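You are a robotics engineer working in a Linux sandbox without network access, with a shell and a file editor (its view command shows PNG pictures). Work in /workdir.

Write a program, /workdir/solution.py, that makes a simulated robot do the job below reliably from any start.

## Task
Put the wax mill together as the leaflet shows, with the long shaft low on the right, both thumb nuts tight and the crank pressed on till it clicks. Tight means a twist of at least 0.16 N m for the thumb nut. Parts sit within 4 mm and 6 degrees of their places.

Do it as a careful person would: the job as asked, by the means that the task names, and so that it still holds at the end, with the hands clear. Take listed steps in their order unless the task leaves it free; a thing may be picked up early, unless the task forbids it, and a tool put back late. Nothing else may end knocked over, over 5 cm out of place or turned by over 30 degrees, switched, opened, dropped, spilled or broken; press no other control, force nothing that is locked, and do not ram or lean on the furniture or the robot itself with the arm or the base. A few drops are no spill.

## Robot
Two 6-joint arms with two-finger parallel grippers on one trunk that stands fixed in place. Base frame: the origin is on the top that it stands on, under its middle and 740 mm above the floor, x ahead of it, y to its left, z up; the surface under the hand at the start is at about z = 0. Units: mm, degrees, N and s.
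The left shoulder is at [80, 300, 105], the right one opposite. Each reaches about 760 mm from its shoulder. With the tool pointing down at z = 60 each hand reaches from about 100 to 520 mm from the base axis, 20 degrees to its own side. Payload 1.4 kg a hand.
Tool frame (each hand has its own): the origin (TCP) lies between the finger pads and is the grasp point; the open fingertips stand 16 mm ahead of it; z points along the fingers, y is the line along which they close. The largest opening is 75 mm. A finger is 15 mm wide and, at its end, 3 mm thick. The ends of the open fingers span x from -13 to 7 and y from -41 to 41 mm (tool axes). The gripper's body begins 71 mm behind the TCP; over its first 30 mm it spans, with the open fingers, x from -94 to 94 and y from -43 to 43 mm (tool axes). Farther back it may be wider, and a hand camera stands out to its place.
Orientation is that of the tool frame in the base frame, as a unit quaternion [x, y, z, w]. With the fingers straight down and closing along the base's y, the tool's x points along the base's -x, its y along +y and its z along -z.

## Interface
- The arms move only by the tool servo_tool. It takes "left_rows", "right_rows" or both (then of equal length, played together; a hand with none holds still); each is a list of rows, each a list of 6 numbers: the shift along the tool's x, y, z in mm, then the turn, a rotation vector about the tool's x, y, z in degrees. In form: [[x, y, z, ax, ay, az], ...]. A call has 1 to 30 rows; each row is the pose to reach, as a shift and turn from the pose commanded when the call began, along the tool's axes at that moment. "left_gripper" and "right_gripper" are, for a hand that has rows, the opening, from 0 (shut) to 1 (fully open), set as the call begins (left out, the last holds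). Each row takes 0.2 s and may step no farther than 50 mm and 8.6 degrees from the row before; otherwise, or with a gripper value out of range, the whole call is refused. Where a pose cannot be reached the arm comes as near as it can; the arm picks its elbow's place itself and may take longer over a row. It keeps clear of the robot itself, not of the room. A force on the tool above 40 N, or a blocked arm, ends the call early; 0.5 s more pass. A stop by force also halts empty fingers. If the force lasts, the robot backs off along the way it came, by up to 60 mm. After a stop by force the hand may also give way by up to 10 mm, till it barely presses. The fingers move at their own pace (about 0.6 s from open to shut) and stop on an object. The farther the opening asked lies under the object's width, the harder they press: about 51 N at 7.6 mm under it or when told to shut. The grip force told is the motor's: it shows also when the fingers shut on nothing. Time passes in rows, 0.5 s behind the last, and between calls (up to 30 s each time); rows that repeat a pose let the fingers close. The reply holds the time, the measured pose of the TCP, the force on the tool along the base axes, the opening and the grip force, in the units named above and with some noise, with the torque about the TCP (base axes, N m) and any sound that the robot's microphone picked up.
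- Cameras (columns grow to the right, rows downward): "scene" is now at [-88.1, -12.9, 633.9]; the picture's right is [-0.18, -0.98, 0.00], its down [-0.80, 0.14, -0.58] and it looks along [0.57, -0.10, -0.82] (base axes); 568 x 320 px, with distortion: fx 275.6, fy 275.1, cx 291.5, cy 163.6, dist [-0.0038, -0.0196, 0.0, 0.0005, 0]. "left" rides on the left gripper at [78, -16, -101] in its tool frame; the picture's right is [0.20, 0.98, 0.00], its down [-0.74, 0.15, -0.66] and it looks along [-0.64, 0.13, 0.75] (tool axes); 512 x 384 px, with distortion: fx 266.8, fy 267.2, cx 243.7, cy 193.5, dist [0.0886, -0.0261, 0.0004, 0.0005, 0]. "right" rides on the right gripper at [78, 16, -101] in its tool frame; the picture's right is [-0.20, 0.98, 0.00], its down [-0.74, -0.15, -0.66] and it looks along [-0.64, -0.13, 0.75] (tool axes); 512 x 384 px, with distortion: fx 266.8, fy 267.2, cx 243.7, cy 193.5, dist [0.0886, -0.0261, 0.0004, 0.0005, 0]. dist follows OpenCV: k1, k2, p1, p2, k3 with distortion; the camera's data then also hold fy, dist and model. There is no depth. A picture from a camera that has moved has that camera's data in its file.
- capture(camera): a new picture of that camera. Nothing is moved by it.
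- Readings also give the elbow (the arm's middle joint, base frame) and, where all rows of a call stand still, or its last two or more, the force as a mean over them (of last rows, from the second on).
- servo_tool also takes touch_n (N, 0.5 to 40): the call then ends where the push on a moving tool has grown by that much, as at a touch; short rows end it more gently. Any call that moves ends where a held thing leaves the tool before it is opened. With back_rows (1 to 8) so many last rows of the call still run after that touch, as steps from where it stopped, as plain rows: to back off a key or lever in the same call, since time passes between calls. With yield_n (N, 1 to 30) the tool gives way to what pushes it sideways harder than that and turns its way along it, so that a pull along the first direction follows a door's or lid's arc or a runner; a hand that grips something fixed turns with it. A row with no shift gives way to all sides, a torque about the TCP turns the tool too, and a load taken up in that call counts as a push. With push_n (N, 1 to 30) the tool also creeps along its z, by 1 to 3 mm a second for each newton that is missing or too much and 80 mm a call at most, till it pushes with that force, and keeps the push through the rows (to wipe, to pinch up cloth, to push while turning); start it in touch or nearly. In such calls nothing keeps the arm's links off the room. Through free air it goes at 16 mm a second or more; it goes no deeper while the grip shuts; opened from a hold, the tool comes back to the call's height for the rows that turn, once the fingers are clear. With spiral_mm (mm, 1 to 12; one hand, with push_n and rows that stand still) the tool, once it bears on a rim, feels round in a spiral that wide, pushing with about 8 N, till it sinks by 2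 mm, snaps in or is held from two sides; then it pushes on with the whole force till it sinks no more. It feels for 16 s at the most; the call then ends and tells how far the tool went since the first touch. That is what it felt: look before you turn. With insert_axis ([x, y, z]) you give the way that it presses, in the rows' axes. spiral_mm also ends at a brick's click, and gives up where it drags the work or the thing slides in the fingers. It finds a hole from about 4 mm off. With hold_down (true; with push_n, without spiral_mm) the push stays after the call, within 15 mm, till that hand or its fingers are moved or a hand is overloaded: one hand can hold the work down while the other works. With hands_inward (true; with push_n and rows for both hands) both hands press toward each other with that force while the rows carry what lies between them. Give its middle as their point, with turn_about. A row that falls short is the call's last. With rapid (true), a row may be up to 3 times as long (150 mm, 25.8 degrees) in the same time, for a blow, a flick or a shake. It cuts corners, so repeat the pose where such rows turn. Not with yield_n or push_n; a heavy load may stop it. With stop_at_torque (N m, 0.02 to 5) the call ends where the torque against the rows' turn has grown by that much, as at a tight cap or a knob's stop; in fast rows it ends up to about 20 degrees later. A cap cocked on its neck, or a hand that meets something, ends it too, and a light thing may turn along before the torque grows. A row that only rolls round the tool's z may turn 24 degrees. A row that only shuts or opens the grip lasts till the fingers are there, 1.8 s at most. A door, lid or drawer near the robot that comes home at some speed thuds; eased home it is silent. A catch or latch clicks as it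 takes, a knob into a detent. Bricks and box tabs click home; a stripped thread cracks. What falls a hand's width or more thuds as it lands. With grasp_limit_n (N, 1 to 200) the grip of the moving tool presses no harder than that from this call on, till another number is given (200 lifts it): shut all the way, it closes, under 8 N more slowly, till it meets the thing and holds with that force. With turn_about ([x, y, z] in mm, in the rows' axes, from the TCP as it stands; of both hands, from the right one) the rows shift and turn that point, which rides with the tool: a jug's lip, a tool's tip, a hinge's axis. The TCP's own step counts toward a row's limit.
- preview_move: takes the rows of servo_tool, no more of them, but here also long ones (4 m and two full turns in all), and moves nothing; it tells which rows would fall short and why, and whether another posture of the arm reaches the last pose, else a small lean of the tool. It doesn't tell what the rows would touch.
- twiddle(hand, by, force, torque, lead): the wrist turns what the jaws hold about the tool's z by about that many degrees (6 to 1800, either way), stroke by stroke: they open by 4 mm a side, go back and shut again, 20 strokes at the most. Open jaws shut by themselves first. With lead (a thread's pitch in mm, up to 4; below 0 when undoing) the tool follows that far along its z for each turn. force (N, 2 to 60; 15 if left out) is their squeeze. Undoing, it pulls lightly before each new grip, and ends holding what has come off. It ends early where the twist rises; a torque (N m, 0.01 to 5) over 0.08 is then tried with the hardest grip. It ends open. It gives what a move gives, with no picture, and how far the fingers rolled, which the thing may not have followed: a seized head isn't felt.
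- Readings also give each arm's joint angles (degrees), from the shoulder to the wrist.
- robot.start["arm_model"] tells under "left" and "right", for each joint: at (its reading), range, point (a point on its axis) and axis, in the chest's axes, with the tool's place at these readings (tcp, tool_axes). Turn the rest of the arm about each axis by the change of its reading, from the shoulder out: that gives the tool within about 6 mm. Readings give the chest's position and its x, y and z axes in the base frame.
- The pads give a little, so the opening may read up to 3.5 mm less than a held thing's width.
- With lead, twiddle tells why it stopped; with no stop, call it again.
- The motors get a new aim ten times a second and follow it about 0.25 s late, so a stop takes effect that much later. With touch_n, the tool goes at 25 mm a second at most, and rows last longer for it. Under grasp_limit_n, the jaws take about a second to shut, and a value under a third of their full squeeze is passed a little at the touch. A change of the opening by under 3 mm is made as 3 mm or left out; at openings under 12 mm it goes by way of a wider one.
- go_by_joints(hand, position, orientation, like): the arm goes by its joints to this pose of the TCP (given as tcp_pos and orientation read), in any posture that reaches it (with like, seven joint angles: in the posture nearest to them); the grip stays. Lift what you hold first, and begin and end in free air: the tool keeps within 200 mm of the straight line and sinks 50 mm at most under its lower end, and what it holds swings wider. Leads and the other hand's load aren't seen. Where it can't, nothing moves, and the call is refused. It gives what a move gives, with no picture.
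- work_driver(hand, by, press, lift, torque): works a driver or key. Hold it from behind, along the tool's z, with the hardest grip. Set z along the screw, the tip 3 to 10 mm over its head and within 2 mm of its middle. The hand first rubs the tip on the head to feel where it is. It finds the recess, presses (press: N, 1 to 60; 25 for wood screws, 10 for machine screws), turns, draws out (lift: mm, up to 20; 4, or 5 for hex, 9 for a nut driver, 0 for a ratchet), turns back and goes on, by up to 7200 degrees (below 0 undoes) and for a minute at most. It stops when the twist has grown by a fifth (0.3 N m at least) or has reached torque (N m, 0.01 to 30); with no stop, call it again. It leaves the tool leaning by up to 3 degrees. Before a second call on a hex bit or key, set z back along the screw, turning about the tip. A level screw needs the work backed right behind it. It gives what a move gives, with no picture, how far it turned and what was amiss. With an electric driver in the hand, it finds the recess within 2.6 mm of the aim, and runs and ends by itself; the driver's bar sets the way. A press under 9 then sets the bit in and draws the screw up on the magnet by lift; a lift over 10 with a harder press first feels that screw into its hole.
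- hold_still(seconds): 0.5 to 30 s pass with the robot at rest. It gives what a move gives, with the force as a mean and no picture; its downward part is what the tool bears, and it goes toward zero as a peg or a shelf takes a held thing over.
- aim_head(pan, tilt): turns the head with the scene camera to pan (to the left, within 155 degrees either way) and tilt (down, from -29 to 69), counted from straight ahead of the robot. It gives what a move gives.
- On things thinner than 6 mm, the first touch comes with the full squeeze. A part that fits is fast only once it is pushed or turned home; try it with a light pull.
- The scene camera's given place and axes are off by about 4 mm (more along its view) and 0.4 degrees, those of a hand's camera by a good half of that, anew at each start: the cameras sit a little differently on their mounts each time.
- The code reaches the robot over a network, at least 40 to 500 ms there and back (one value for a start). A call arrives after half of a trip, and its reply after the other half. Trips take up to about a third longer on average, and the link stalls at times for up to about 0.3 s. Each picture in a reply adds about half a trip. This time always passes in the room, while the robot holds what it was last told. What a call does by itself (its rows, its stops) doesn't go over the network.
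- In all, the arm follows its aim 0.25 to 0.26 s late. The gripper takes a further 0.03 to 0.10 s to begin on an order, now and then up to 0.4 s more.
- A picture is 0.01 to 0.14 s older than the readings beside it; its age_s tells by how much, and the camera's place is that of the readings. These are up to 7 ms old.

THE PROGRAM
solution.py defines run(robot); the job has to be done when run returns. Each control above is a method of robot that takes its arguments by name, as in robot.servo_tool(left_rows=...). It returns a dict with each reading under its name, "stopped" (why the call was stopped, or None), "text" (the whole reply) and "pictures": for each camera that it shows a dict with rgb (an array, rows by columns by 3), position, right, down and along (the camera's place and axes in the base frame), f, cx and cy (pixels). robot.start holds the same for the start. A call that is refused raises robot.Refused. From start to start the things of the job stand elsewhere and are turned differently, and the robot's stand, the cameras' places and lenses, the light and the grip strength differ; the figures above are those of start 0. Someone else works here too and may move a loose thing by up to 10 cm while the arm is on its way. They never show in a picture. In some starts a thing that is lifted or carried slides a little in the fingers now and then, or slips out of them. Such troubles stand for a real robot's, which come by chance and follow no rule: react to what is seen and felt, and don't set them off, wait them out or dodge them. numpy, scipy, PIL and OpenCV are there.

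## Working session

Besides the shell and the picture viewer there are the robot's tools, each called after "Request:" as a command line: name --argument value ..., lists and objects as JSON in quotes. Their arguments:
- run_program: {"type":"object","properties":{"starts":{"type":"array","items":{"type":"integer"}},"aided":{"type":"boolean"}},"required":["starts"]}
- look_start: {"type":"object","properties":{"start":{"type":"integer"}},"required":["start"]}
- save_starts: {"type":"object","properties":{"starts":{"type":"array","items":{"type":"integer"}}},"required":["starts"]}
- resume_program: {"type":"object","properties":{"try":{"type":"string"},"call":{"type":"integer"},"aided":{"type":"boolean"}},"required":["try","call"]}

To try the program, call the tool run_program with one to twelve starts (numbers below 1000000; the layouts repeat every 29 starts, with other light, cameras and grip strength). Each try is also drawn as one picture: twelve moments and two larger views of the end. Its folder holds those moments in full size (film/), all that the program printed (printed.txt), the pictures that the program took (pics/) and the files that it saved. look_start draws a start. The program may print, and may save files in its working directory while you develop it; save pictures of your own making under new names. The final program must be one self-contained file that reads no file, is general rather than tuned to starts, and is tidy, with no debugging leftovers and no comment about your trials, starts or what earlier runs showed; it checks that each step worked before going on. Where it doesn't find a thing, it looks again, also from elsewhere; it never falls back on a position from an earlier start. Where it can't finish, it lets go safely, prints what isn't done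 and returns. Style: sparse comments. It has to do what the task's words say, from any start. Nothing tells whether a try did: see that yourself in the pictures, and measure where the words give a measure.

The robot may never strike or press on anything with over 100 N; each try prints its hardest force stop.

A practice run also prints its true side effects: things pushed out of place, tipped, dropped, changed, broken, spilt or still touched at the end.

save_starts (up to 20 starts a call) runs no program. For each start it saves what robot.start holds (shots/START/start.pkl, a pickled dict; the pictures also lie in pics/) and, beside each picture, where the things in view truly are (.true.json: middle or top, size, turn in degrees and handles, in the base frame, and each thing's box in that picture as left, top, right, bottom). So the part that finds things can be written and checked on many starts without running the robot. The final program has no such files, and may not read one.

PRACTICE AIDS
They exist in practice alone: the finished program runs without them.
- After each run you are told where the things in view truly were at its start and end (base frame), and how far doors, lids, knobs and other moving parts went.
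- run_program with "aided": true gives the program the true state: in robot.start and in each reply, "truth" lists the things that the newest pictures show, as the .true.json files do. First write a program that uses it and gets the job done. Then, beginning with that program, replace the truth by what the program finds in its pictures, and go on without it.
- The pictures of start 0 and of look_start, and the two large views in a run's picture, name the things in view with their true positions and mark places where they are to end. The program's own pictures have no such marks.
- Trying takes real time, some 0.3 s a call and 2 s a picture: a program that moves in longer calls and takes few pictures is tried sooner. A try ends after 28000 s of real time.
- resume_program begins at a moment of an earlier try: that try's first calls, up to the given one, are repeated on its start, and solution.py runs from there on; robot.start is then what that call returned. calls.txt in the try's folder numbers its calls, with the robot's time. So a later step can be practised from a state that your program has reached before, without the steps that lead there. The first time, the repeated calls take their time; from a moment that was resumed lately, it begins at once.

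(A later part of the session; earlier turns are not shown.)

```bash
cd /workdir; cat src/h*.py
```

```text
from g_motion import *


# ---------------------------------------------------------------- choosing grasps

@dataclasses.dataclass
class Grasp:
    T: np.ndarray
    width: float
    opening: float
    cost: float
    firm: bool

    @property
    def release(self):
        return max(self.width + 8, 27)


def grasps(width, pads, yaws, pitches, cost=0.0, rolls=(0,), gap=24, firm=True, back=8):
    """Grasps that put the middle of the fingers' ends at the pad points; only firm ones serve for fitting."""
    return [Grasp(pose(p, tool_axes(yaw, pitch, roll)) @ pose(-back * EZ), width, min(width + gap, 75),
                  cost + norm(np.subtract(p, np.mean(pads, 0))) / 12
                  + (min(abs(pitch - 20), 45) + abs(wrap(roll, 90))) / 10, firm)
            for p in pads for yaw in yaws for pitch in pitches for roll in rolls]


def row(x, ys, z):
    return [(x, y, z) for y in ys]


PITCHES, ANY_PITCH, ALL_ROUND = range(0, 46, 5), range(-35, 56, 10), np.arange(-180, 180, 7.5)
GRASPS = dict(
    trough=grasps(3, row(-27.5, range(-16, 17, 4), 37), [90, -90], range(15, 46, 5))
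    + grasps(58, row(0, (-32, -16, 0, 16, 32), 35), [90], ANY_PITCH, firm=False)
    + grasps(3, [(-8, 56.5, 35), (0, 56.5, 35)], [0, 180], range(20, 46, 5), 4, firm=False)
    + grasps(58, [(0, 40, 23), (0, 40, 10), (0, 40, 36)], [90], ALL_ROUND, 5, firm=False, back=4)
    + grasps(46, [(20, 46, 23)], [0], ALL_ROUND, 5, (-90, 90), firm=False, back=0),
    long=grasps(44, row(0, range(-18, 19, 6), -4), [-90, 90], PITCHES),
    short=grasps(44, row(0, range(-18, 19, 6), -4), [90], PITCHES),
    block=grasps(27, [(0, 0, 25)], [0], PITCHES) + grasps(27, [(-2, 0, 24)], [0], range(55, 101, 5), 3)
    + grasps(27, [(0, 0, 20)], [0], ANY_PITCH, 3, (-12, 0, 12), 16, False)
    + grasps(27, [(0, 0, 18)], [0], ALL_ROUND, 5, firm=False, back=12)
    + grasps(26, [(0, 8, 19)], [90], ALL_ROUND, 5, gap=18, firm=False, back=10),
    bridge=grasps(13.6, row(0, (-8, 0, 8), 20), [90], PITCHES) + grasps(59, [(0, 0, 20)], [0], PITCHES, 3),
    board=grasps(48, row(0, range(-48, 49, 8), 11), [90], PITCHES)
    + grasps(48, row(0, range(-70, 71, 14), 12), [90], [*ANY_PITCH, 40, 50], 4, (-6, 0, 6), 15, False),
    nut=grasps(30, [(0, 0, 14.5)], [0], PITCHES)
    + grasps(30, [(0, 0, 12.5)], [0], ANY_PITCH, 3, (-10, 0, 10), 14, False)
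    + grasps(30, [(0, 0, 16)], [0], ANY_PITCH, 5, (-20, 20), 14, False)
    + grasps(30, [(-6, 0, 14), (5, 0, 14)], [0], ANY_PITCH, 6, (-10, 0, 10), 11, False)
    + grasps(30, [(0, 0, 10)], [0], ALL_ROUND, 5, firm=False, back=11),
    crank=grasps(26, row(HANDLE_X, (-50, -42), 0), [90], PITCHES, rolls=(-15, 0, 15, 165, 180, 195), back=9)
    + grasps(26, row(HANDLE_X, (-50, -42), 0), [90, -90], ANY_PITCH, 2, (-20, 0, 20, 160, 180, 200), firm=False, back=10)
    + grasps(6, [(30, -21, 0)], [0, 180], ANY_PITCH, 3, (0, 180), firm=False, back=11))
HALF_TURN, ROLLED = spins(2, [0, 180]), spins(1, np.arange(0, 360, 10))
SYMMETRIES = dict(trough=HALF_TURN, long=ROLLED, short=np.r_[ROLLED, ROLLED @ HALF_TURN[1]], block=HALF_TURN,
                  bridge=HALF_TURN, board=HALF_TURN, nut=spins(2, np.arange(0, 360, 10)), crank=np.eye(4)[None])


@dataclasses.dataclass
class Approach:
    """The poses that a part passes on its way in, and the shifts by which the opened hand may leave."""
    stops: np.ndarray
    exits: list
    frame: Thing = None
    cost: float = 0.0

    @property
    def way(self):
        return self.frame.T @ self.stops if self.frame else self.stops

    @property
    def direction(self):
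        A, B = self.way[1:3, :3, 3]
        return (B - A) / norm(B - A)


@dataclasses.dataclass
class Plan:
    arm: Arm
    grasp: Grasp
    picked: np.ndarray
    approach: Approach


STANDOFF, LIFT, TIPS = pose(-50 * EZ), pose(30 * EZ), (0, 12, -12, 25, -25, 40, -40)


def cheapest(costs, count):
    """The indices of the least finite costs, in order."""
    order = np.argsort(costs, None)[:count]
    return zip(*np.unravel_index(order[np.isfinite(costs.ravel()[order])], costs.shape))


def best_of(costs, extra, count):
    """The best index and its further cost, which is slow to work out; None if there is none."""
    found, least, further, since = None, np.inf, np.inf, 0
    for index in cheapest(costs, count):
        since += found is not None
        if costs[index] >= least or since > 25:
            break
        more = extra(*index)
        if costs[index] + more < least:
            found, least, further = index, costs[index] + more, more
    return found, further


def crowding(slack, least=1.0):
    return 9 * max(0.0, 1 / max(slack, 0.3) - 0.4) if slack > least else np.inf


def shunning(arm, tools):
    """The added cost of tool poses like those that have failed before."""
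    return sum(4.0 * ((norm(tools[..., :3, 3] - T[:3, 3], axis=-1) < 40)
                      & ((tools[..., :3, :3] * T[:3, :3]).sum((-1, -2)) > 2.85)) for T in arm.shunned)


def tipped(kind, grasp, angles):
    """Small turns about the line between the fingers, after which a part that is let go falls back on its side."""
    return np.array([turned(np.eye(4), angle * grasp.T[:3, 1], middle(kind)) for angle in angles])


def above_table(tools):
    """Whether a hand comes from above and stays off the table."""
    X = np.r_[PALM.corners, HAND["left"].corners[-8:], np.vstack([V for _, V in make_fingers(42)])]
    return ((tools[..., 2, :3] @ X.T).min(-1) + tools[..., 2, 3] > 1.5) & (tools[..., 2, 2] < -0.55)


class Planner(Mover):
    @staticmethod
    def slack(arm, stops, opening, bodies):
        """The least clearance on a straight way."""
        q, room = backward(arm.base, np.array([stops[0], *lines(stops, 8)]))
        points, least = hand_points(arm, opening), 3.5 if room.min() > 1 else -9.0
        for k in range(min(4, len(q))):
            if least > -1:
                least = min(least, clearance(arm, q[::-1][k::4], points, bodies, 12).min())
        return least

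    def pick_cost(self, arm, thing, T, grasp):
        tool, least = T @ grasp.T, 3.0
        bodies = self.obstacles(arm, [thing]) + self.zones(arm, tool)
        for stops, opening, others, bonus in (([tool], grasp.opening, [(thing.shape, T)], 0.4),
                                              ([tool @ STANDOFF, tool @ pose(-14 * EZ)], grasp.opening, [], -1),
                                              ([tool, LIFT @ tool], grasp.width, [], 0.4)):
            if least > 1:
                least = min(least, bonus + self.slack(arm, stops, opening, bodies + others))
        return crowding(least)

    def exit_from(self, arm, thing, tool, opening, exits):
        """The freest of the ways out, with its clearance."""
        bodies, ways = self.obstacles(arm, [thing]) + self.zones(arm, tool), []
        for shifts in exits:
            stops = [shifted(tool, v) for v in shifts] if shifts else [tool @ STANDOFF]
            ways.append((self.slack(arm, [tool, *stops], opening, bodies), stops))
            if ways[-1][0] > 1.5:
                break
        return max(ways, key=lambda way: way[0])

    def put_cost(self, arm, thing, approach, grasp, needed=None):
        tools, needed = approach.way @ grasp.T, needed or (0.1 if thing.hand else 1.0)
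        X = np.vstack([apply(T, skin(thing.shape, 16)) for T in lines([approach.way[0], *approach.way], 20)])
        loose = [t for t in self.things if t is not thing and not t.placed and t.kind != "frame"]
        least = min([t.shape.distance(apply(inv(t.T), X), 12.0).min() / 5 for t in loose] + [3.0])
        if least > needed:
            bodies = self.obstacles(arm, [thing]) + self.zones(arm, tools[-1])
            least = min(least + 1, self.slack(arm, tools, grasp.width, bodies))
        if least > needed:
            least = min(least, 0.7 + self.exit_from(arm, thing, tools[-1], grasp.release - 2, approach.exits)[0])
        return crowding(least, needed)

    @staticmethod
    def table_costs(arm, tools):
        """How hard tool poses at the table are to come to and to leave; infinite out of reach."""
        cost, down = np.full(tools.shape[:-2], np.inf), tools[..., 2, 2] < -0.55
        q, room = backward(arm.base, np.stack([tools[down], tools[down] @ STANDOFF, LIFT @ tools[down]]))
        room = room.min(0)
        cost[down] = np.where(room > 3, 30 / np.maximum(room, 1) + np.abs(q[0, :, 5]) / 60, np.inf)
        return cost + 8 * np.abs(tools[..., 2, 1]) + shunning(arm, tools)

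    @staticmethod
    def mill_costs(arm, tools, approaches, least):
        tools = np.array([a.way for a in approaches]) @ tools[:, None, None]
        q, room = backward(arm.base, tools)
        room = room.min(-1)
        cost = 40 / np.maximum(room, 1) + np.abs(q[..., -1, 5]) / 60 + [a.cost for a in approaches]
        return np.where(room > least, cost + shunning(arm, tools[:, :, 2]), np.inf)

    def approaches(self, kind, side):
        """The ways into the mill for a part; side tells the left one of a pair from the right one."""
        out, up, stroke = [None], [[45 * EZ]], []
        if kind == "trough":
            ways = [([(x, 0, z + tilt / 2) for x, z in ((-135, high), (0, high), (0, BASE_TOP))], rot(-EY * tilt),
                     tilt / 5 + high / 12 - 2) for tilt in (4, 8, 12, 16) for high in (24, 42)]
            exits = [[(-7, 0, 27), (-125, 0, 27)], [(-2, 0, 28), (-125, 0, 28)]]
        elif kind in ("long", "short"):
            ways = [([(0, 0, 205), (0, 0, 177), (0, 0, SHAFT_Z + 44 * (kind == "short"))], None, 0)]
            exits = [[(110 if kind == "long" else 70) * EZ], *out]
        elif kind == "block":
            ways, exits = [([(0, side * CHEEK_Y, z) for z in (190, 169, BLOCK_Z + 3)], None, 0)], up + out
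        elif kind == "bridge":
            ways, exits = [([(0, 0, z) for z in (205, STUD_TOP + 3, BRIDGE_Z)], None, 0)], out + up
        elif kind == "nut":
            ways = [([(side * STUD_X, side * CHEEK_Y, z) for z in (208, STUD_TOP + 3, STUD_TOP - 2)], None, 0)]
            exits, stroke = out + up, spins(2, [-50, -100])
        elif kind == "board":
            ways = [([(PIN_X - 30, 0, 137), (PIN_X, 0, 121), (PIN_X, 0, 111)], rot(-EY * tilt), tilt / 3)
                    for tilt in (10, 13, 16, 19, 22)]
            exits = [[(-8, 0, 22), (-60, 0, 36)]]
        else:
            ways = [([(0, SHOULDER_Y - y, SHAFT_Z) for y in (45, 19, 0)], rot(EY * spin), abs(spin - 90) / 30)
                    for spin in range(-60, 241, 10)]
            exits = out
        ways = [([pose(p, R) for p in stops] + [pose(stops[-1]) @ T for T in stroke], cost) for stops, R, cost in ways]
        return [Approach(np.array(stops) @ S, exits, self.frame, cost) for stops, cost in ways for S in SYMMETRIES[kind]]

    def resting_places(self, thing, up):
        """Poses on free table where a part may be laid down, with a cost for each."""
        bodies = [(t.shape, t.T) for t in self.things if t is not thing and t.hand is None] + self.fixtures
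        bodies += [(SHAPES["trough"], flat(*at[:2])) for kind, at in self.last_seen.items() if kind in self.missing()]
        turn = 360 if thing.kind in ("crank", "long") or up[2] == 0 else 1 if thing.kind == "nut" else 180
        places = np.array([flat(x, y, 0, yaw) for x in range(130, 450, 35) for y in range(-420, 421, 35)
                           for yaw in range(0, turn, 30)]) @ lying(thing.kind, up)
        X = (skin(thing.shape, 30) @ places[:, :3, :3].swapaxes(1, 2) + places[:, None, :3, 3]).reshape(-1, 3)
        room = np.min([shape.distance(apply(inv(T), X), 60.0) for shape, T in bodies], 0)
        room = room.reshape(len(places), -1).min(1)
        cost = 160 / np.maximum(room, 1) + norm(places[:, :2, 3] - self.place(thing)[:2, 3], axis=1) / 150
        return places[room > 25], cost[room > 25]

    def plan(self, thing, side, stopover=False):
        """A plan that fits the part; else, or if a stopover is asked, one that lays it down to be gripped anew."""
        kind, options, turns = thing.kind, GRASPS[thing.kind], SYMMETRIES[thing.kind]
        if thing.hand:
            options = [dataclasses.replace(thing.grasp, T=inv(thing.T))] + options
        approaches, poses = self.approaches(kind, side), self.place(thing) @ turns
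        tools, own, firm = (np.array([getattr(g, key) for g in options]) for key in ("T", "cost", "firm"))
        pick = np.array([self.table_costs(arm, poses @ tools[:, None]) for arm in self.arms])
        put = np.full((2, len(options), len(approaches)), np.inf)
        put[:, firm] = [self.mill_costs(arm, tools[firm], approaches, 1 if thing.hand else 4) for arm in self.arms]
        if thing.hand:
            pick[:] = np.inf
            pick[self.arms.index(thing.hand), 0, 0] = 0

        @functools.cache
        def picked(a, g):
            if thing.hand:
                return poses[0], 0
            k, cost = best_of(pick[a, g], lambda k: self.pick_cost(self.arms[a], thing, poses[k], options[g]), 36)
            return k and poses[k], cost

        @functools.cache
        def fitted(a, g):
            k, cost = best_of(put[a, g], lambda k: self.put_cost(self.arms[a], thing, approaches[k], options[g]), 24)
            return k and approaches[k[0]], cost

        def both(a, g):
            return picked(a, g)[1] + fitted(a, g)[1] if np.isfinite(picked(a, g)[1]) else np.inf

        def some(among, costs, check=lambda a, g: (None, 0)):
            """A few grasps of each arm that pass the check, with their costs."""
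            costs = np.where(among, own + costs.min(2), np.inf)
            found = [(a, g) for a in (0, 1) for g in itertools.islice(
                (g for g, in cheapest(costs[a], 400) if np.isfinite(check(a, g)[1])), 8)]
            return [(self.arms[a], options[g], check(a, g)[0], costs[a, g] + check(a, g)[1]) for a, g in found]

        direct = not stopover and best_of(own + pick.min(2) + put.min(2), both, 250)[0]
        if direct:
            return Plan(self.arms[direct[0]], options[direct[1]], picked(*direct)[0], fitted(*direct)[0])
        ups, tips = SIDES.get(kind, [EZ]), np.array([tipped(kind, g, TIPS[:3]) @ g.T for g in options])
        usable = np.array([above_table(lying(kind, up) @ turns[:, None, None] @ tips).any(0) for up in ups])
        takes, lays = usable[..., 0], usable.any(2)
        takes[:, 0] &= thing.hand is None
        onward = [functools.partial(some, take, put, fitted) for take in takes]
        for _ in range(3):
            leads = np.zeros(len(options), bool)
            for up, lay, seconds in zip(ups, lays, onward):
                if seconds := seconds():
                    leads |= lay
                    firsts = some(lay, pick, picked)
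                    if plan := firsts and self.plan_stopover(thing, up, firsts, seconds, TIPS[:3]):
                        return plan
            onward = [functools.partial(some, take & leads, np.zeros((2, 1, 1))) for take in takes]
        for up in ups if thing.hand else ():
            if plan := self.plan_stopover(thing, up, some(True, pick, picked), [], TIPS):
                return plan
        raise Trouble(f"no grasp was found for the {kind}")

    def plan_stopover(self, thing, up, firsts, seconds, angles):
        """Lays a part down with one of the first grasps where one of the second ones can take it."""
        kind, turns, legs = thing.kind, SYMMETRIES[thing.kind], []
        turns = turns[::3 if len(turns) > 2 else 1]
        for arm, grasp, picked, cost in firsts:
            tips = [(tip, abs(angle)) for tip, angle in zip(tipped(kind, grasp, angles), angles)
                    if above_table(lying(kind, up) @ turns @ tip @ grasp.T).any()]
            legs += [(arm, grasp, picked, cost + angle / 3, tip) for tip, angle in tips[:2]]
        legs = sorted(legs, key=lambda leg: leg[3])[:16]
        places, spot = self.resting_places(thing, up)
        if not legs or not len(places):
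            return None
        places = places[:, None] @ turns

        def costs(arm, T, cost):
            return self.table_costs(arm, places @ T) + np.where(above_table(places[0] @ T), cost, np.inf)

        down = np.array([costs(arm, tip @ grasp.T, cost) for arm, grasp, _, cost, tip in legs])
        again = np.array([costs(arm, grasp.T, cost) for arm, grasp, _, cost in seconds])

        @functools.cache
        def hop(i, p):
            P = places[p, down[i, p].argmin()] @ legs[i][4]
            P = shifted(P, -EZ * lowest(kind, P))
            approach = Approach(np.array([LIFT @ P, pose(4 * EZ) @ P, P]), [None])
            return approach, self.put_cost(legs[i][0], thing, approach, legs[i][1])

        @functools.cache
        def retaken(j, p):
            return self.pick_cost(seconds[j][0], thing, places[p, again[j, p].argmin()], seconds[j][1]) if seconds else 0

        total = down.min(2)[:, None] + (1.5 * again.min(2) if seconds else 0) + spot
        for table in (total, total + self.random.uniform(0, 12, total.shape)):
            found = best_of(table, lambda i, j, p: hop(i, p)[1] + (np.isfinite(hop(i, p)[1]) and retaken(j, p)), 200)[0]
            if found:
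                return Plan(*legs[found[0]][:3], hop(found[0], found[2])[0])
```

```bash
cd /workdir; cat src/i*.py src/j*.py
```

```text
from h_plan import *


# ---------------------------------------------------------------- finding things

# For each kind: its colours, the first of them telling most, and the turns on the table worth trying.
LOOKS = dict(frame=(("green",), range(-30, 31, 15)), rack=(("wood", "steel"), range(-30, 31, 15)),
             trough=(("copper",), range(0, 180, 15)), bridge=(("red",), range(0, 180, 15)),
             board=(("brown",), range(0, 180, 12)), block=(("brass",), range(0, 180, 15)),
             crank=(("iron", "wood"), range(0, 360, 15)), nut=(("iron",), [0]),
             long=(("steel",), range(0, 360, 15)), short=(("steel",), range(0, 180, 15)))
TABLE_LOW, TABLE_HIGH = np.array([[-130, -640], [740, 580]])
# The leaflet's print: across, up and how dark it is there.
PRINT = np.array([(y, z, 1.0) for y in (148, 50, -50, -148) for z in (108, 183)]
                 + [(160, 33, 1), (30, 42, 2), (-85, 40, 2), (-130, 40, 2), (170, 250, 1), (100, 250, 1)]
                 + [(y, z, 0) for y in (196, 99, 0, -99, -196) for z in (110, 190)]
                 + [(y, z, 0) for y in (160, 80, -20) for z in (75, 155)]
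                 + [(y, 40, 0) for y in (198, 90, -35)] + [(y, 250, 0) for y in (20, -60, -140)])


SIGHTS = np.array([pose(R=tool_axes(yaw, pitch)) for yaw in range(-180, 180, 15) for pitch in range(5, 81, 15)])


def cut(image, x, y, w, h):
    return cv2.warpAffine(image, np.float32([[1, 0, -x], [0, 1, -y]]), (w, h), flags=cv2.INTER_NEAREST)


class Finder(Planner):
    def __init__(self, robot):
        super().__init__(robot)
        self.trial, self.attempt = Thing("nut", np.eye(4)), None
        cells = np.stack(np.meshgrid(*map(np.arange, TABLE_LOW + 30, TABLE_HIGH - 20, (20, 20)), [10.0]), -1).reshape(-1, 3)
        reach = np.min([norm(cells[:, :2] - arm.base, axis=1) for arm in self.arms], 0)
        self.cells = cells[(reach > 70) & (reach < 640) & (norm(cells, axis=1) > 80)]
        self.unseen, self.hints, self.refuted = np.ones(len(self.cells), bool), [], []

    def clear(self, view, but=None):
        """The pixels that show nothing known."""
        return cv2.dilate(view.mask(self.in_view(view, but)), np.ones((5, 5))) == 0

    def sightings(self, view, kind, but=None):
        """Poses on the table whose silhouettes cover patches of a kind's colour, with how well they do."""
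        shape, (colours, yaws) = SHAPES[kind], LOOKS[kind]
        X = self.table_points(view, np.stack(np.meshgrid(*(np.arange(2, n, 4) for n in view.size)), -1).reshape(-1, 2))
        table = np.uint8(((X[:, :2] > TABLE_LOW) & (X[:, :2] < TABLE_HIGH)).all(1)).reshape(view.size[1] // 4, -1)
        clear = self.clear(view, but) & (cv2.resize(table, view.size, interpolation=cv2.INTER_NEAREST) > 0)
        likes = [np.float32(likeness(view.tint, colour) * clear) for colour in colours]
        C = inv(view.eye.camera(view.pose))
        turns = [flat(0, 0, 0, yaw) @ lying(kind) for yaw in yaws]
        if kind in self.fallen:
            turns += [flat(0, 0, 0, yaw) @ lying(kind, up) for up in SIDES.get(kind, ())[1:] for yaw in range(0, 360, 20)]
        level = min((shape.high - shape.low)[2] / 2, 50)
        patches = cv2.morphologyEx(np.uint8(likes[0] > 0.5), cv2.MORPH_OPEN, np.ones((2, 2)))
        joined = cv2.dilate(patches, np.ones((11, 11) if kind == "rack" else (3, 3)))
        _, labels, stats, centres = cv2.connectedComponentsWithStats(joined)
        found = []
        for k in np.argsort(-stats[1:, 4])[:12] + 1:
            patch, at = (labels == k) & (patches > 0), self.table_points(view, [centres[k]], level)[0]
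            area = np.count_nonzero(view.mask([(shape, C @ flat(*at[:2]) @ lying(kind))], colours[:1]))
            if not 0.15 * area < patch.sum() < 3 * area:
                continue
            tried = []
            for turn in turns:
                T = flat(*at[:2]) @ turn
                for slide in (0.5, 0.1):
                    M = view.mask([(shape, C @ T)], colours)
                    x, y, w, h = cv2.boundingRect(M)
                    if not w:
                        break
                    r = int(slide * max(w, h)) + 2
                    score = sum(cv2.matchTemplate(cut(2 * like - clear, x - r, y - r, w + 2 * r, h + 2 * r),
                                                  np.float32(M[y:y + h, x:x + w] == j + 1), cv2.TM_CCORR)
                                for j, like in enumerate(likes))
                    uv = view.project(apply(C, [*apply(T, middle(kind))[:2], level]))
                    ends = self.table_points(view, [uv, uv + cv2.minMaxLoc(score)[3] - r], level)
                    T = shifted(T, ends[1] - ends[0])
                M = view.mask([(shape, C @ T)], colours)
                hit = np.array([like[M == j + 1].sum() for j, like in enumerate(likes)])
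                whole = np.array([(0.3 + 0.7 * clear[M == j + 1]).sum() for j in range(len(likes))]) + 1
                tried.append((min(hit.sum() / (whole.sum() + (patch & (M == 0)).sum()), 1.6 * (hit / whole).min()), T))
            found.append(sorted(tried, key=lambda t: -t[0]))
        return sorted(found, key=lambda tried: -tried[0][0])

    def spot(self, view, kind, but=None):
        """Where a picture shows things of a kind that are not yet known: cover, share of edges met, pose."""
        found, others = [], self.in_view(view, but)
        for tried in self.sightings(view, kind, but)[:4]:
            fits = []
            count = (8 if kind == "block" and view.eye is not self.head else 3) * (3 if kind in self.fallen else 1)
            for cover, T in tried[:count]:
                if cover > max(0.3, 0.8 * tried[0][0]):
                    self.trial.kind, self.trial.shape, self.trial.T = kind, SHAPES[kind], T
                    self.assume(self.trial, planar(T, 3, 6))
                    m = self.match(view, self.trial, others)
                    unlikely = (T[2, 2] < 0.9) * (0.1 if view.eye is self.head else 0.02)
                    fits.append((tried[0][0], m["share"] - unlikely, on_table(kind, T @ twist(m["d"]))))
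            found += sorted(fits, key=lambda f: f[1])[-1:]
        return sorted(found, key=lambda f: -f[0] * f[1])

    def spot_leaflet(self, view):
        places = np.array([flat(x, y, 0, yaw) for x in range(450, 740, 8) for y in range(-560, 500, 10)
                           for yaw in range(-15, 16, 5)])
        places = inv(view.pose) @ places
        X = np.c_[PRINT[:, 1] * 138 / 265 - 96, PRINT[:, :2]]
        uv = view.project(X @ places[:, :3, :3].swapaxes(1, 2) + places[:, None, :3, 3])
        shown = view.inside(uv) & (view.sample(np.float32(self.clear(view)), uv) > 0.9)
        dark = -view.sample(cv2.GaussianBlur(view.tint[..., 2], (0, 0), 1.5), uv)
        a, b = (shown * (v - (v * shown).sum(1, keepdims=True) / (shown.sum(1, keepdims=True) + 1e-9))
                for v in (dark, PRINT[:, 2]))
        score = (a * b).sum(1) / (norm(a, axis=1) * norm(b, axis=1) + 1) * np.sqrt(shown.mean(1))
        if score.max() > 0.62:
            T = view.pose @ places[score.argmax()]
            self.lay(Thing("leaflet", T), T, 0, 0)

    def add(self, kind, T, view):
        """Takes a thing as found, unless something else is there or a closer look has ruled it out."""
        X = apply(T, skin(SHAPES[kind], 12))
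        if (view.eye is self.head and any(k == kind and norm(p - T[:3, 3]) < 25 for k, p in self.refuted)
                or any(t.shape.distance(apply(inv(self.place(t)), X)).min() < -4 for t in self.things)):
            return
        thing = Thing(kind, T)
        self.lay(thing, T, 6, 8)
        self.track([view], thing, [np.zeros((6, 6))])
        if kind == "rack":
            thing.kind, thing.shape = "cradle", SHAPES["cradle"]
            for roller, seat in IN_CRADLE.items():
                self.lay(Thing(roller, seat), thing.T @ seat, 5, 2)

    def scan(self, view):
        """Takes in the missing things that a picture shows, and notes what else may be one."""
        if view.eye is self.head and not self.of_kind("leaflet"):
            self.spot_leaflet(view)
        for kind in self.missing():
            if kind in self.missing() and (kind not in IN_CRADLE or self.of_kind("cradle")):
                sought = "rack" if kind == "cradle" else kind
                for cover, share, T in self.spot(view, sought):
                    if cover * share < 0.33:
                        self.hints.append((cover * share, sought, T))
                    elif kind in self.missing():
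                        self.add(sought, T, view)
        X = apply(inv(view.eye.camera(view.pose)), self.cells)
        uv, open_table = view.project(X), cv2.erode(np.float32(self.clear(view)), np.ones((7, 7)))
        self.unseen &= ~((X[:, 2] > 0) & view.inside(uv, 15) & (view.sample(open_table, uv[None])[0] > 0.9))

    def scan_by_head(self, pan, tilt):
        self.call("aim_head", pan=pan, tilt=tilt)
        self.scan(self.look(self.head))

    def vantage(self, arms, X, dislike, distances=(200, 260, 320), but=(), busy=()):
        """The arm and pose from which a hand's camera best sees some points, or None.

        dislike rates the directions of view; busy are postures of the other arm, the first of which hides the view."""
        along, tools, costs = SIGHTS[:, :3, 2], [], []
        other = self.other(arms[0])
        hiding = [(t.shape, t.T) for t in self.things if t not in but and not t.hand] + self.fixtures
        hiding += other.bodies(busy[0]) if len(busy) else []
        seen = np.mean([View.cast([(shape, pose(-x) @ T) for shape, T in hiding], -along)[0] > 300 for x in X], 0)
        outlook = np.where(seen > 0.2, dislike(along) + 10 * (1 - seen), np.inf)[:, None, None]
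        cameras = (pose(np.mean(X, 0)) @ SIGHTS[:, None, None] @ spins(2, np.arange(0, 360, 20))[:, None]
                   @ np.array([pose((0, -0.12 * d, -d)) for d in distances]))
        for arm in arms:
            T = cameras @ inv(arm.mount)
            q, room = backward(arm.base, T)
            cost = norm((q - arm.joints()) * JOINT_WORTH, axis=-1) / 300 + 20 / np.maximum(room, 1)
            cost += outlook + np.array(distances) / 100 + shunning(arm, T)
            at = T[..., :3, 3]
            inside = ((at[..., :2] > TABLE_LOW + 60) & (at[..., :2] < TABLE_HIGH - 60)).all(-1) & (at[..., 2] > 95)
            tools.append(T.reshape(-1, 4, 4))
            costs.append(np.where((room > 6) & inside, cost, np.inf).ravel())
        for a, k in cheapest(np.array(costs), 500):
            arm, T = arms[a], tools[a][k]
            q, eye = backward(arm.base, T)[0][None], (T @ arm.mount)[:3, 3]
            points, own = hand_points(arm, 75, False), [(shape, pose(-eye) @ B) for shape, B in arm.bodies(q[0])[3:]]
            if (all(clearance(arm, q, points, other.bodies(posture), 45)[0] > 35 for posture in busy)
                    and clearance(arm, q, points, self.obstacles(arm, parked=not len(busy)), 30)[0] > 22
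                    and View.cast(own, (np.mean(X, 0) - eye)[None])[0][0] > 1):
                return arm, T

    def look_from(self, place):
        """Takes a camera to a place that vantage gave."""
        if not place:
            raise Trouble("no place to look from")
        self.attempt = place
        self.go(*place, 75)
        self.attempt = None
        return self.look(place[0])

    def track(self, views, thing, doubts, least=0.3):
        """Follows a thing that may have moved by any of the doubts; tells whether it is there, or None if hidden."""
        start, results = self.state(), []
        for k, doubt in enumerate(doubts):
            self.restore(start)
            self.loosen(thing, doubt)
            score, verdicts = -0.05 * k, []
            for view in views:
                m = self.match(view, thing)
                score += (m["share"] - 0.4) * m["length"] / (m["length"] + 100)
                if m["length"] > (25 if view.eye is self.head else 60):
                    verdicts.append(m["share"] > least)
                    if m["share"] > 0.3:
                        self.accept(m)
            results.append((score, any(verdicts) if verdicts else None, self.state()))
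        _, found, state = max(results, key=lambda result: result[0])
        self.restore(state if found else start)
        return found

    def search(self, kind):
        """Looks for a missing thing with the head, then with the hands where the head saw too little."""
        self.unseen[:], self.hints = True, []
        for arm in self.arms:
            self.park(arm)
        for pan, tilt in ((-12, 50), (-55, 62), (40, 60), (-95, 69)):
            if kind in self.missing():
                self.scan_by_head(pan, tilt)
        near = self.last_seen.get(kind, np.mean([t.T[:3, 3] for t in self.things] or self.cells, 0))
        for _ in range(8):
            if kind not in self.missing():
                return
            self.hints = [h for h in self.hints if h[0] > 0.12 and h[1] == kind]
            if self.hints:
                best = max(self.hints, key=lambda h: h[0])
                target = best[2][:3, 3]
            else:
                X = self.cells[self.unseen]
                X = X[np.min([t.shape.distance(apply(inv(t.T), X)) for t in self.things], 0) > 12]
                if not len(X):
                    break
                crowd = np.exp(-norm(X[:, None] - X, axis=2) / 60).sum(1)
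                target = X[np.argmax(np.sqrt(crowd) / (norm(X - near, axis=1) + 100))]
            with contextlib.suppress(Trouble):
                self.scan(self.look_from(self.vantage(self.arms, [target + 10 * EZ], lambda along: 3 * along[:, 2])))
            self.unseen &= norm(self.cells - target, axis=1) > 45
            self.hints = [h for h in self.hints if norm(h[2][:3, 3] - target) > 40]
        if kind in self.missing():
            self.fallen.add(kind)
            self.refuted = [r for r in self.refuted if r[0] != kind]
from i_find import *


# ---------------------------------------------------------------- taking and leaving parts

# How far a part may have moved in the fingers (across, between them, downward) or in the mill: hardly, a little, much.
SLIPS = [(0.3, 0.1, 0.3, 0.2, 0.5, 0.2), (1.5, 0.5, 3, 1.2, 5, 1.2), (3, 1, 9, 2.5, 14, 2.5)]
SHAKES = [spread([shift] * 3 + [turn] * 3) for shift, turn in ((0.5, 0.6), (2.5, 4), (6, 9))]
HARDEST = 200


def sample_points(thing, T, count=8):
    X = skin(thing.shape, 12)
    return apply(T, X[np.linspace(0, len(X) - 1, count).astype(int)])


class Handler(Finder):
    def calibrate(self, arm):
        """Learns the arm's errors from the frame, seen from several sides, and the camera's from the fingers."""
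        tips, seen = Thing("tips", np.eye(4)), 0
        tips.hand = arm
        self.assume(tips, spread([0.4, 0.4, 0.4, 0.1, 0.1, 0.1]))
        for x, y, z in ((0.6, 0.5, -0.6), (0.1, 0.75, -0.65), (0.8, 0.2, -0.55), (0.4, 0.4, -0.8), (0.5, 0.7, -0.5)):
            place = self.vantage([arm], apply(self.frame.T, [(0, 0, 90)]),
                                 lambda along: 8 * norm(along - (x, -arm.side * y, z), axis=1), (260, 300), [self.frame])
            view = self.look_from(place)
            m = self.match(view, tips, [])
            if m["share"] > 0.33:
                self.accept(m)
            seen += self.observe(view, self.frame)
            self.scan(view)
            if seen == 3:
                break
        if seen < 2:
            self.forget(self.frame)
            raise Trouble(f"the {arm.hand} camera does not show the frame where it should be")

    def look_at_mill(self, arm):
        """Pictures by a hand and, if it keeps watch, by the other one."""
        views = [self.look(eye) for eye in (arm, self.other(arm)) if eye is arm or eye.watching]
        for view in views:
            for thing in [self.frame] + [t for t in self.of_kind("bridge") if t.fitted]:
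                self.observe(view, thing)
        return views

    def confirm(self, arm, thing):
        """Looks at a part that is to be taken and follows it if it lies elsewhere."""
        view = self.look_at_mill(arm)[0]
        if lowest(thing.kind, thing.T) > 4:
            found = self.track([view], thing, SHAKES[:2 if thing.kind in IN_CRADLE else 3]) is not False
        else:
            self.loosen(thing, planar(thing.T, 0.5, 1))
            m = self.match(view, thing)
            rivals = [(share, T) for cover, share, T in self.spot(view, thing.kind, thing)
                      if cover > 0.4 and norm(T[:3, 3] - thing.T[:3, 3]) < 130]
            share, T = min(rivals, key=lambda r: norm(r[1][:3, 3] - thing.T[:3, 3]), default=(0, None))
            if share > m["share"] + 0.05:
                self.lay(thing, T, 4, 5)
                m = self.match(view, thing)
            if found := m["share"] > 0.3:
                self.accept(m)
        if not found:
            self.refuted.append((thing.kind, thing.T[:3, 3]))
            self.forget(thing)
            raise Trouble(f"the {thing.kind} is not where it was")

    def stays(self, arm, thing, turn, within):
        """Whether a look shows a part so near to its known pose that the planned grasp still serves."""
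        before = thing.T @ turn
        self.confirm(arm, thing)
        change = untwist(inv(before) @ thing.T @ turn)
        return norm(change[:3]) < within and norm(change[3:]) < 15

    def pick(self, thing, side):
        for _ in range(4):
            plan = thing.plan = self.plan(thing, side)
            arm, grasp, turn = plan.arm, plan.grasp, inv(thing.T) @ plan.picked
            self.attempt = arm, plan.picked @ grasp.T
            self.go(arm, plan.picked @ grasp.T @ STANDOFF, grasp.opening)
            if self.stays(arm, thing, turn, 15):
                tool = thing.T @ turn @ grasp.T
                arm.way_out = [tool @ STANDOFF]
                self.straight(arm, tool @ pose(-14 * EZ), tool @ pose(-1.5 * EZ), step=14)
                if self.stays(arm, thing, turn, 6):
                    self.settle(arm, thing.T @ turn @ grasp.T, 1.5, 1)
                    self.close_on(arm, thing, turn, grasp)
                    self.attempt = None
                    return
                self.withdraw(arm)
        raise Trouble(f"the {thing.kind} did not stay put")

    def close_on(self, arm, thing, turn, grasp):
        self.grip(arm, 0, grasp_limit_n=HARDEST)
        if not max(grasp.width - 4.5, 0.4) < arm.opening < grasp.width + 3:
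            self.grip(arm, grasp.opening)
            self.fallen.add(thing.kind)
            self.loosen(thing, planar(thing.T, 4, 8))
            raise Trouble(f"the fingers did not close on the {thing.kind}")
        off = untwist(inv(arm.true()) @ thing.T @ turn @ grasp.T) * [1, 0, 1, 0, 1, 0]
        thing.T, thing.hand, thing.grasp, arm.load = twist(off) @ inv(grasp.T), arm, grasp, thing
        self.assume(thing, spread([1.5, 0.5, 1.5, 1, 2, 1], inv(thing.T)))
        arm.way_out = [LIFT @ arm.true()]
        self.withdraw(arm)
        self.inspect(arm)

    def inspect(self, arm, pressing=False):
        """Looks at the mill and at what a hand holds."""
        thing, tool = arm.load, arm.true()
        pads = inv(thing.T) @ pose(8 * EZ, rot(EY * np.degrees(np.arctan2(-tool[2, 0], -tool[2, 2]))))
        doubts = [spread(sigmas, pads) + spread([0, 0, 0, 0, 1.5 * sigmas[4] * (thing.kind == "crank"), 0],
                                                pose(HANDLE_X * EX)) for sigmas in SLIPS]
        self.loosen(arm, np.diag(REST_SIGMA ** 2) * (1 if pressing else 0.1), REST)
        if self.track(self.look_at_mill(arm), thing, doubts, 0.18) is False and not pressing:
            self.fallen.add(thing.kind)
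            raise Trouble(f"the {thing.kind} is no longer held as it was")

    def carry(self, thing, T, step=12.0):
        self.straight(thing.hand, T @ inv(thing.T), step=step)

    def align(self, thing, approach, k, within=0.7):
        """Brings a held part to one of the poses on its way, by sight."""
        for tries in range(6):
            self.inspect(thing.hand)
            held = dataclasses.replace(thing.grasp, T=inv(thing.T))
            slid = norm(apply(thing.T @ thing.grasp.T, 8 * EZ) - 8 * EZ) > 12
            if slid or not np.isfinite(self.put_cost(thing.hand, thing, approach, held, -1)):
                raise Trouble(f"the {thing.kind} has slid in the fingers")
            miss = norm(untwist(inv(approach.way[k]) @ self.place(thing)) * [1, 1, 1, 0.5, 0.5, 0.5])
            if miss < within + 0.25 * tries:
                return
            self.carry(thing, approach.way[k])
        raise Trouble(f"the {thing.kind} could not be lined up")

    def post_watch(self, thing, approach):
        """Has the other hand's camera watch a held part, since that hides the mill from its own."""
        arm, other, tools = thing.hand, self.other(thing.hand), approach.way @ inv(thing.T)
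        leaving = self.exit_from(arm, thing, tools[2], thing.grasp.release - 2, approach.exits)[1]
        own = (tools[1] @ arm.mount)[:3, 2]
        place = self.vantage([other], np.vstack([sample_points(thing, T, 6) for T in approach.way[1:3]]),
                             lambda along: 4 * np.abs(along @ own) + 3 * np.abs(along[:, 2] + 0.55),
                             busy=backward(arm.base, np.array([tools[1], *tools, *leaving]))[0])
        if place:
            try:
                self.travel(*place, 75)
                other.watching = True
            except Trouble:
                other.shunned.append(place[1])
                if not arm.load:
                    raise
                self.park(other)

    def bring(self, thing, approach):
        """Takes a held part to where it is about to touch."""
        arm, first = thing.hand, approach.way[0] @ inv(thing.T)
        self.attempt = arm, approach.way[2] @ inv(thing.T)
        if norm((self.place(thing) - approach.way[1])[:2, 3]) < 20 and self.slack(
                arm, [arm.true(), first], arm.opening, self.obstacles(arm)) > 0.5:
            self.straight(arm, first, step=15)
        else:
            self.go(arm, first)
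        self.post_watch(thing, approach)
        self.align(thing, approach, 0, 1.5 if thing.kind == "trough" else 3)
        arm.way_out = [arm.true()]
        self.carry(thing, approach.way[1])
        self.align(thing, approach, 1)
        arm.way_out.insert(0, arm.true())

    def press(self, arm, *stops, step=5.0, **options):
        """Leads the tool through poses, as far as it will go."""
        return self.play(arm, lines([arm.true(arm.aim), *stops], step), pressing=True, **options)

    def relax(self, arm):
        self.press(arm, arm.true(between(arm.read, arm.aim, 0.15)))

    def loose_hold(self, thing):
        """Notes that a part no longer moves with the hand."""
        arm, T = thing.hand, self.place(thing)
        arm.load = None
        self.attach(thing, T, [1] * 6)

    def let_go(self, thing, exits):
        arm = thing.hand
        self.loose_hold(thing)
        self.leave(arm, thing, exits)

    def leave(self, arm, thing, exits):
        self.relax(arm)
        arm.way_out = self.exit_from(arm, thing, arm.true(), thing.grasp.release - 2, exits)[1]
        self.grip(arm, thing.grasp.release)
        self.withdraw(arm)

    def lay_down(self, thing, approach):
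        arm = thing.hand
        self.attempt = arm, approach.way[2] @ inv(thing.T)
        self.go(arm, approach.way[0] @ inv(thing.T))
        self.inspect(arm, True)
        arm.way_out = [arm.true()]
        self.press(arm, shifted(arm.true(), -EZ * (lowest(thing.kind, self.place(thing)) + 3)), touch_n=20)
        self.let_go(thing, approach.exits)
        self.lay(thing, on_table(thing.kind, thing.T), 4, 5)
        self.attempt = None
```

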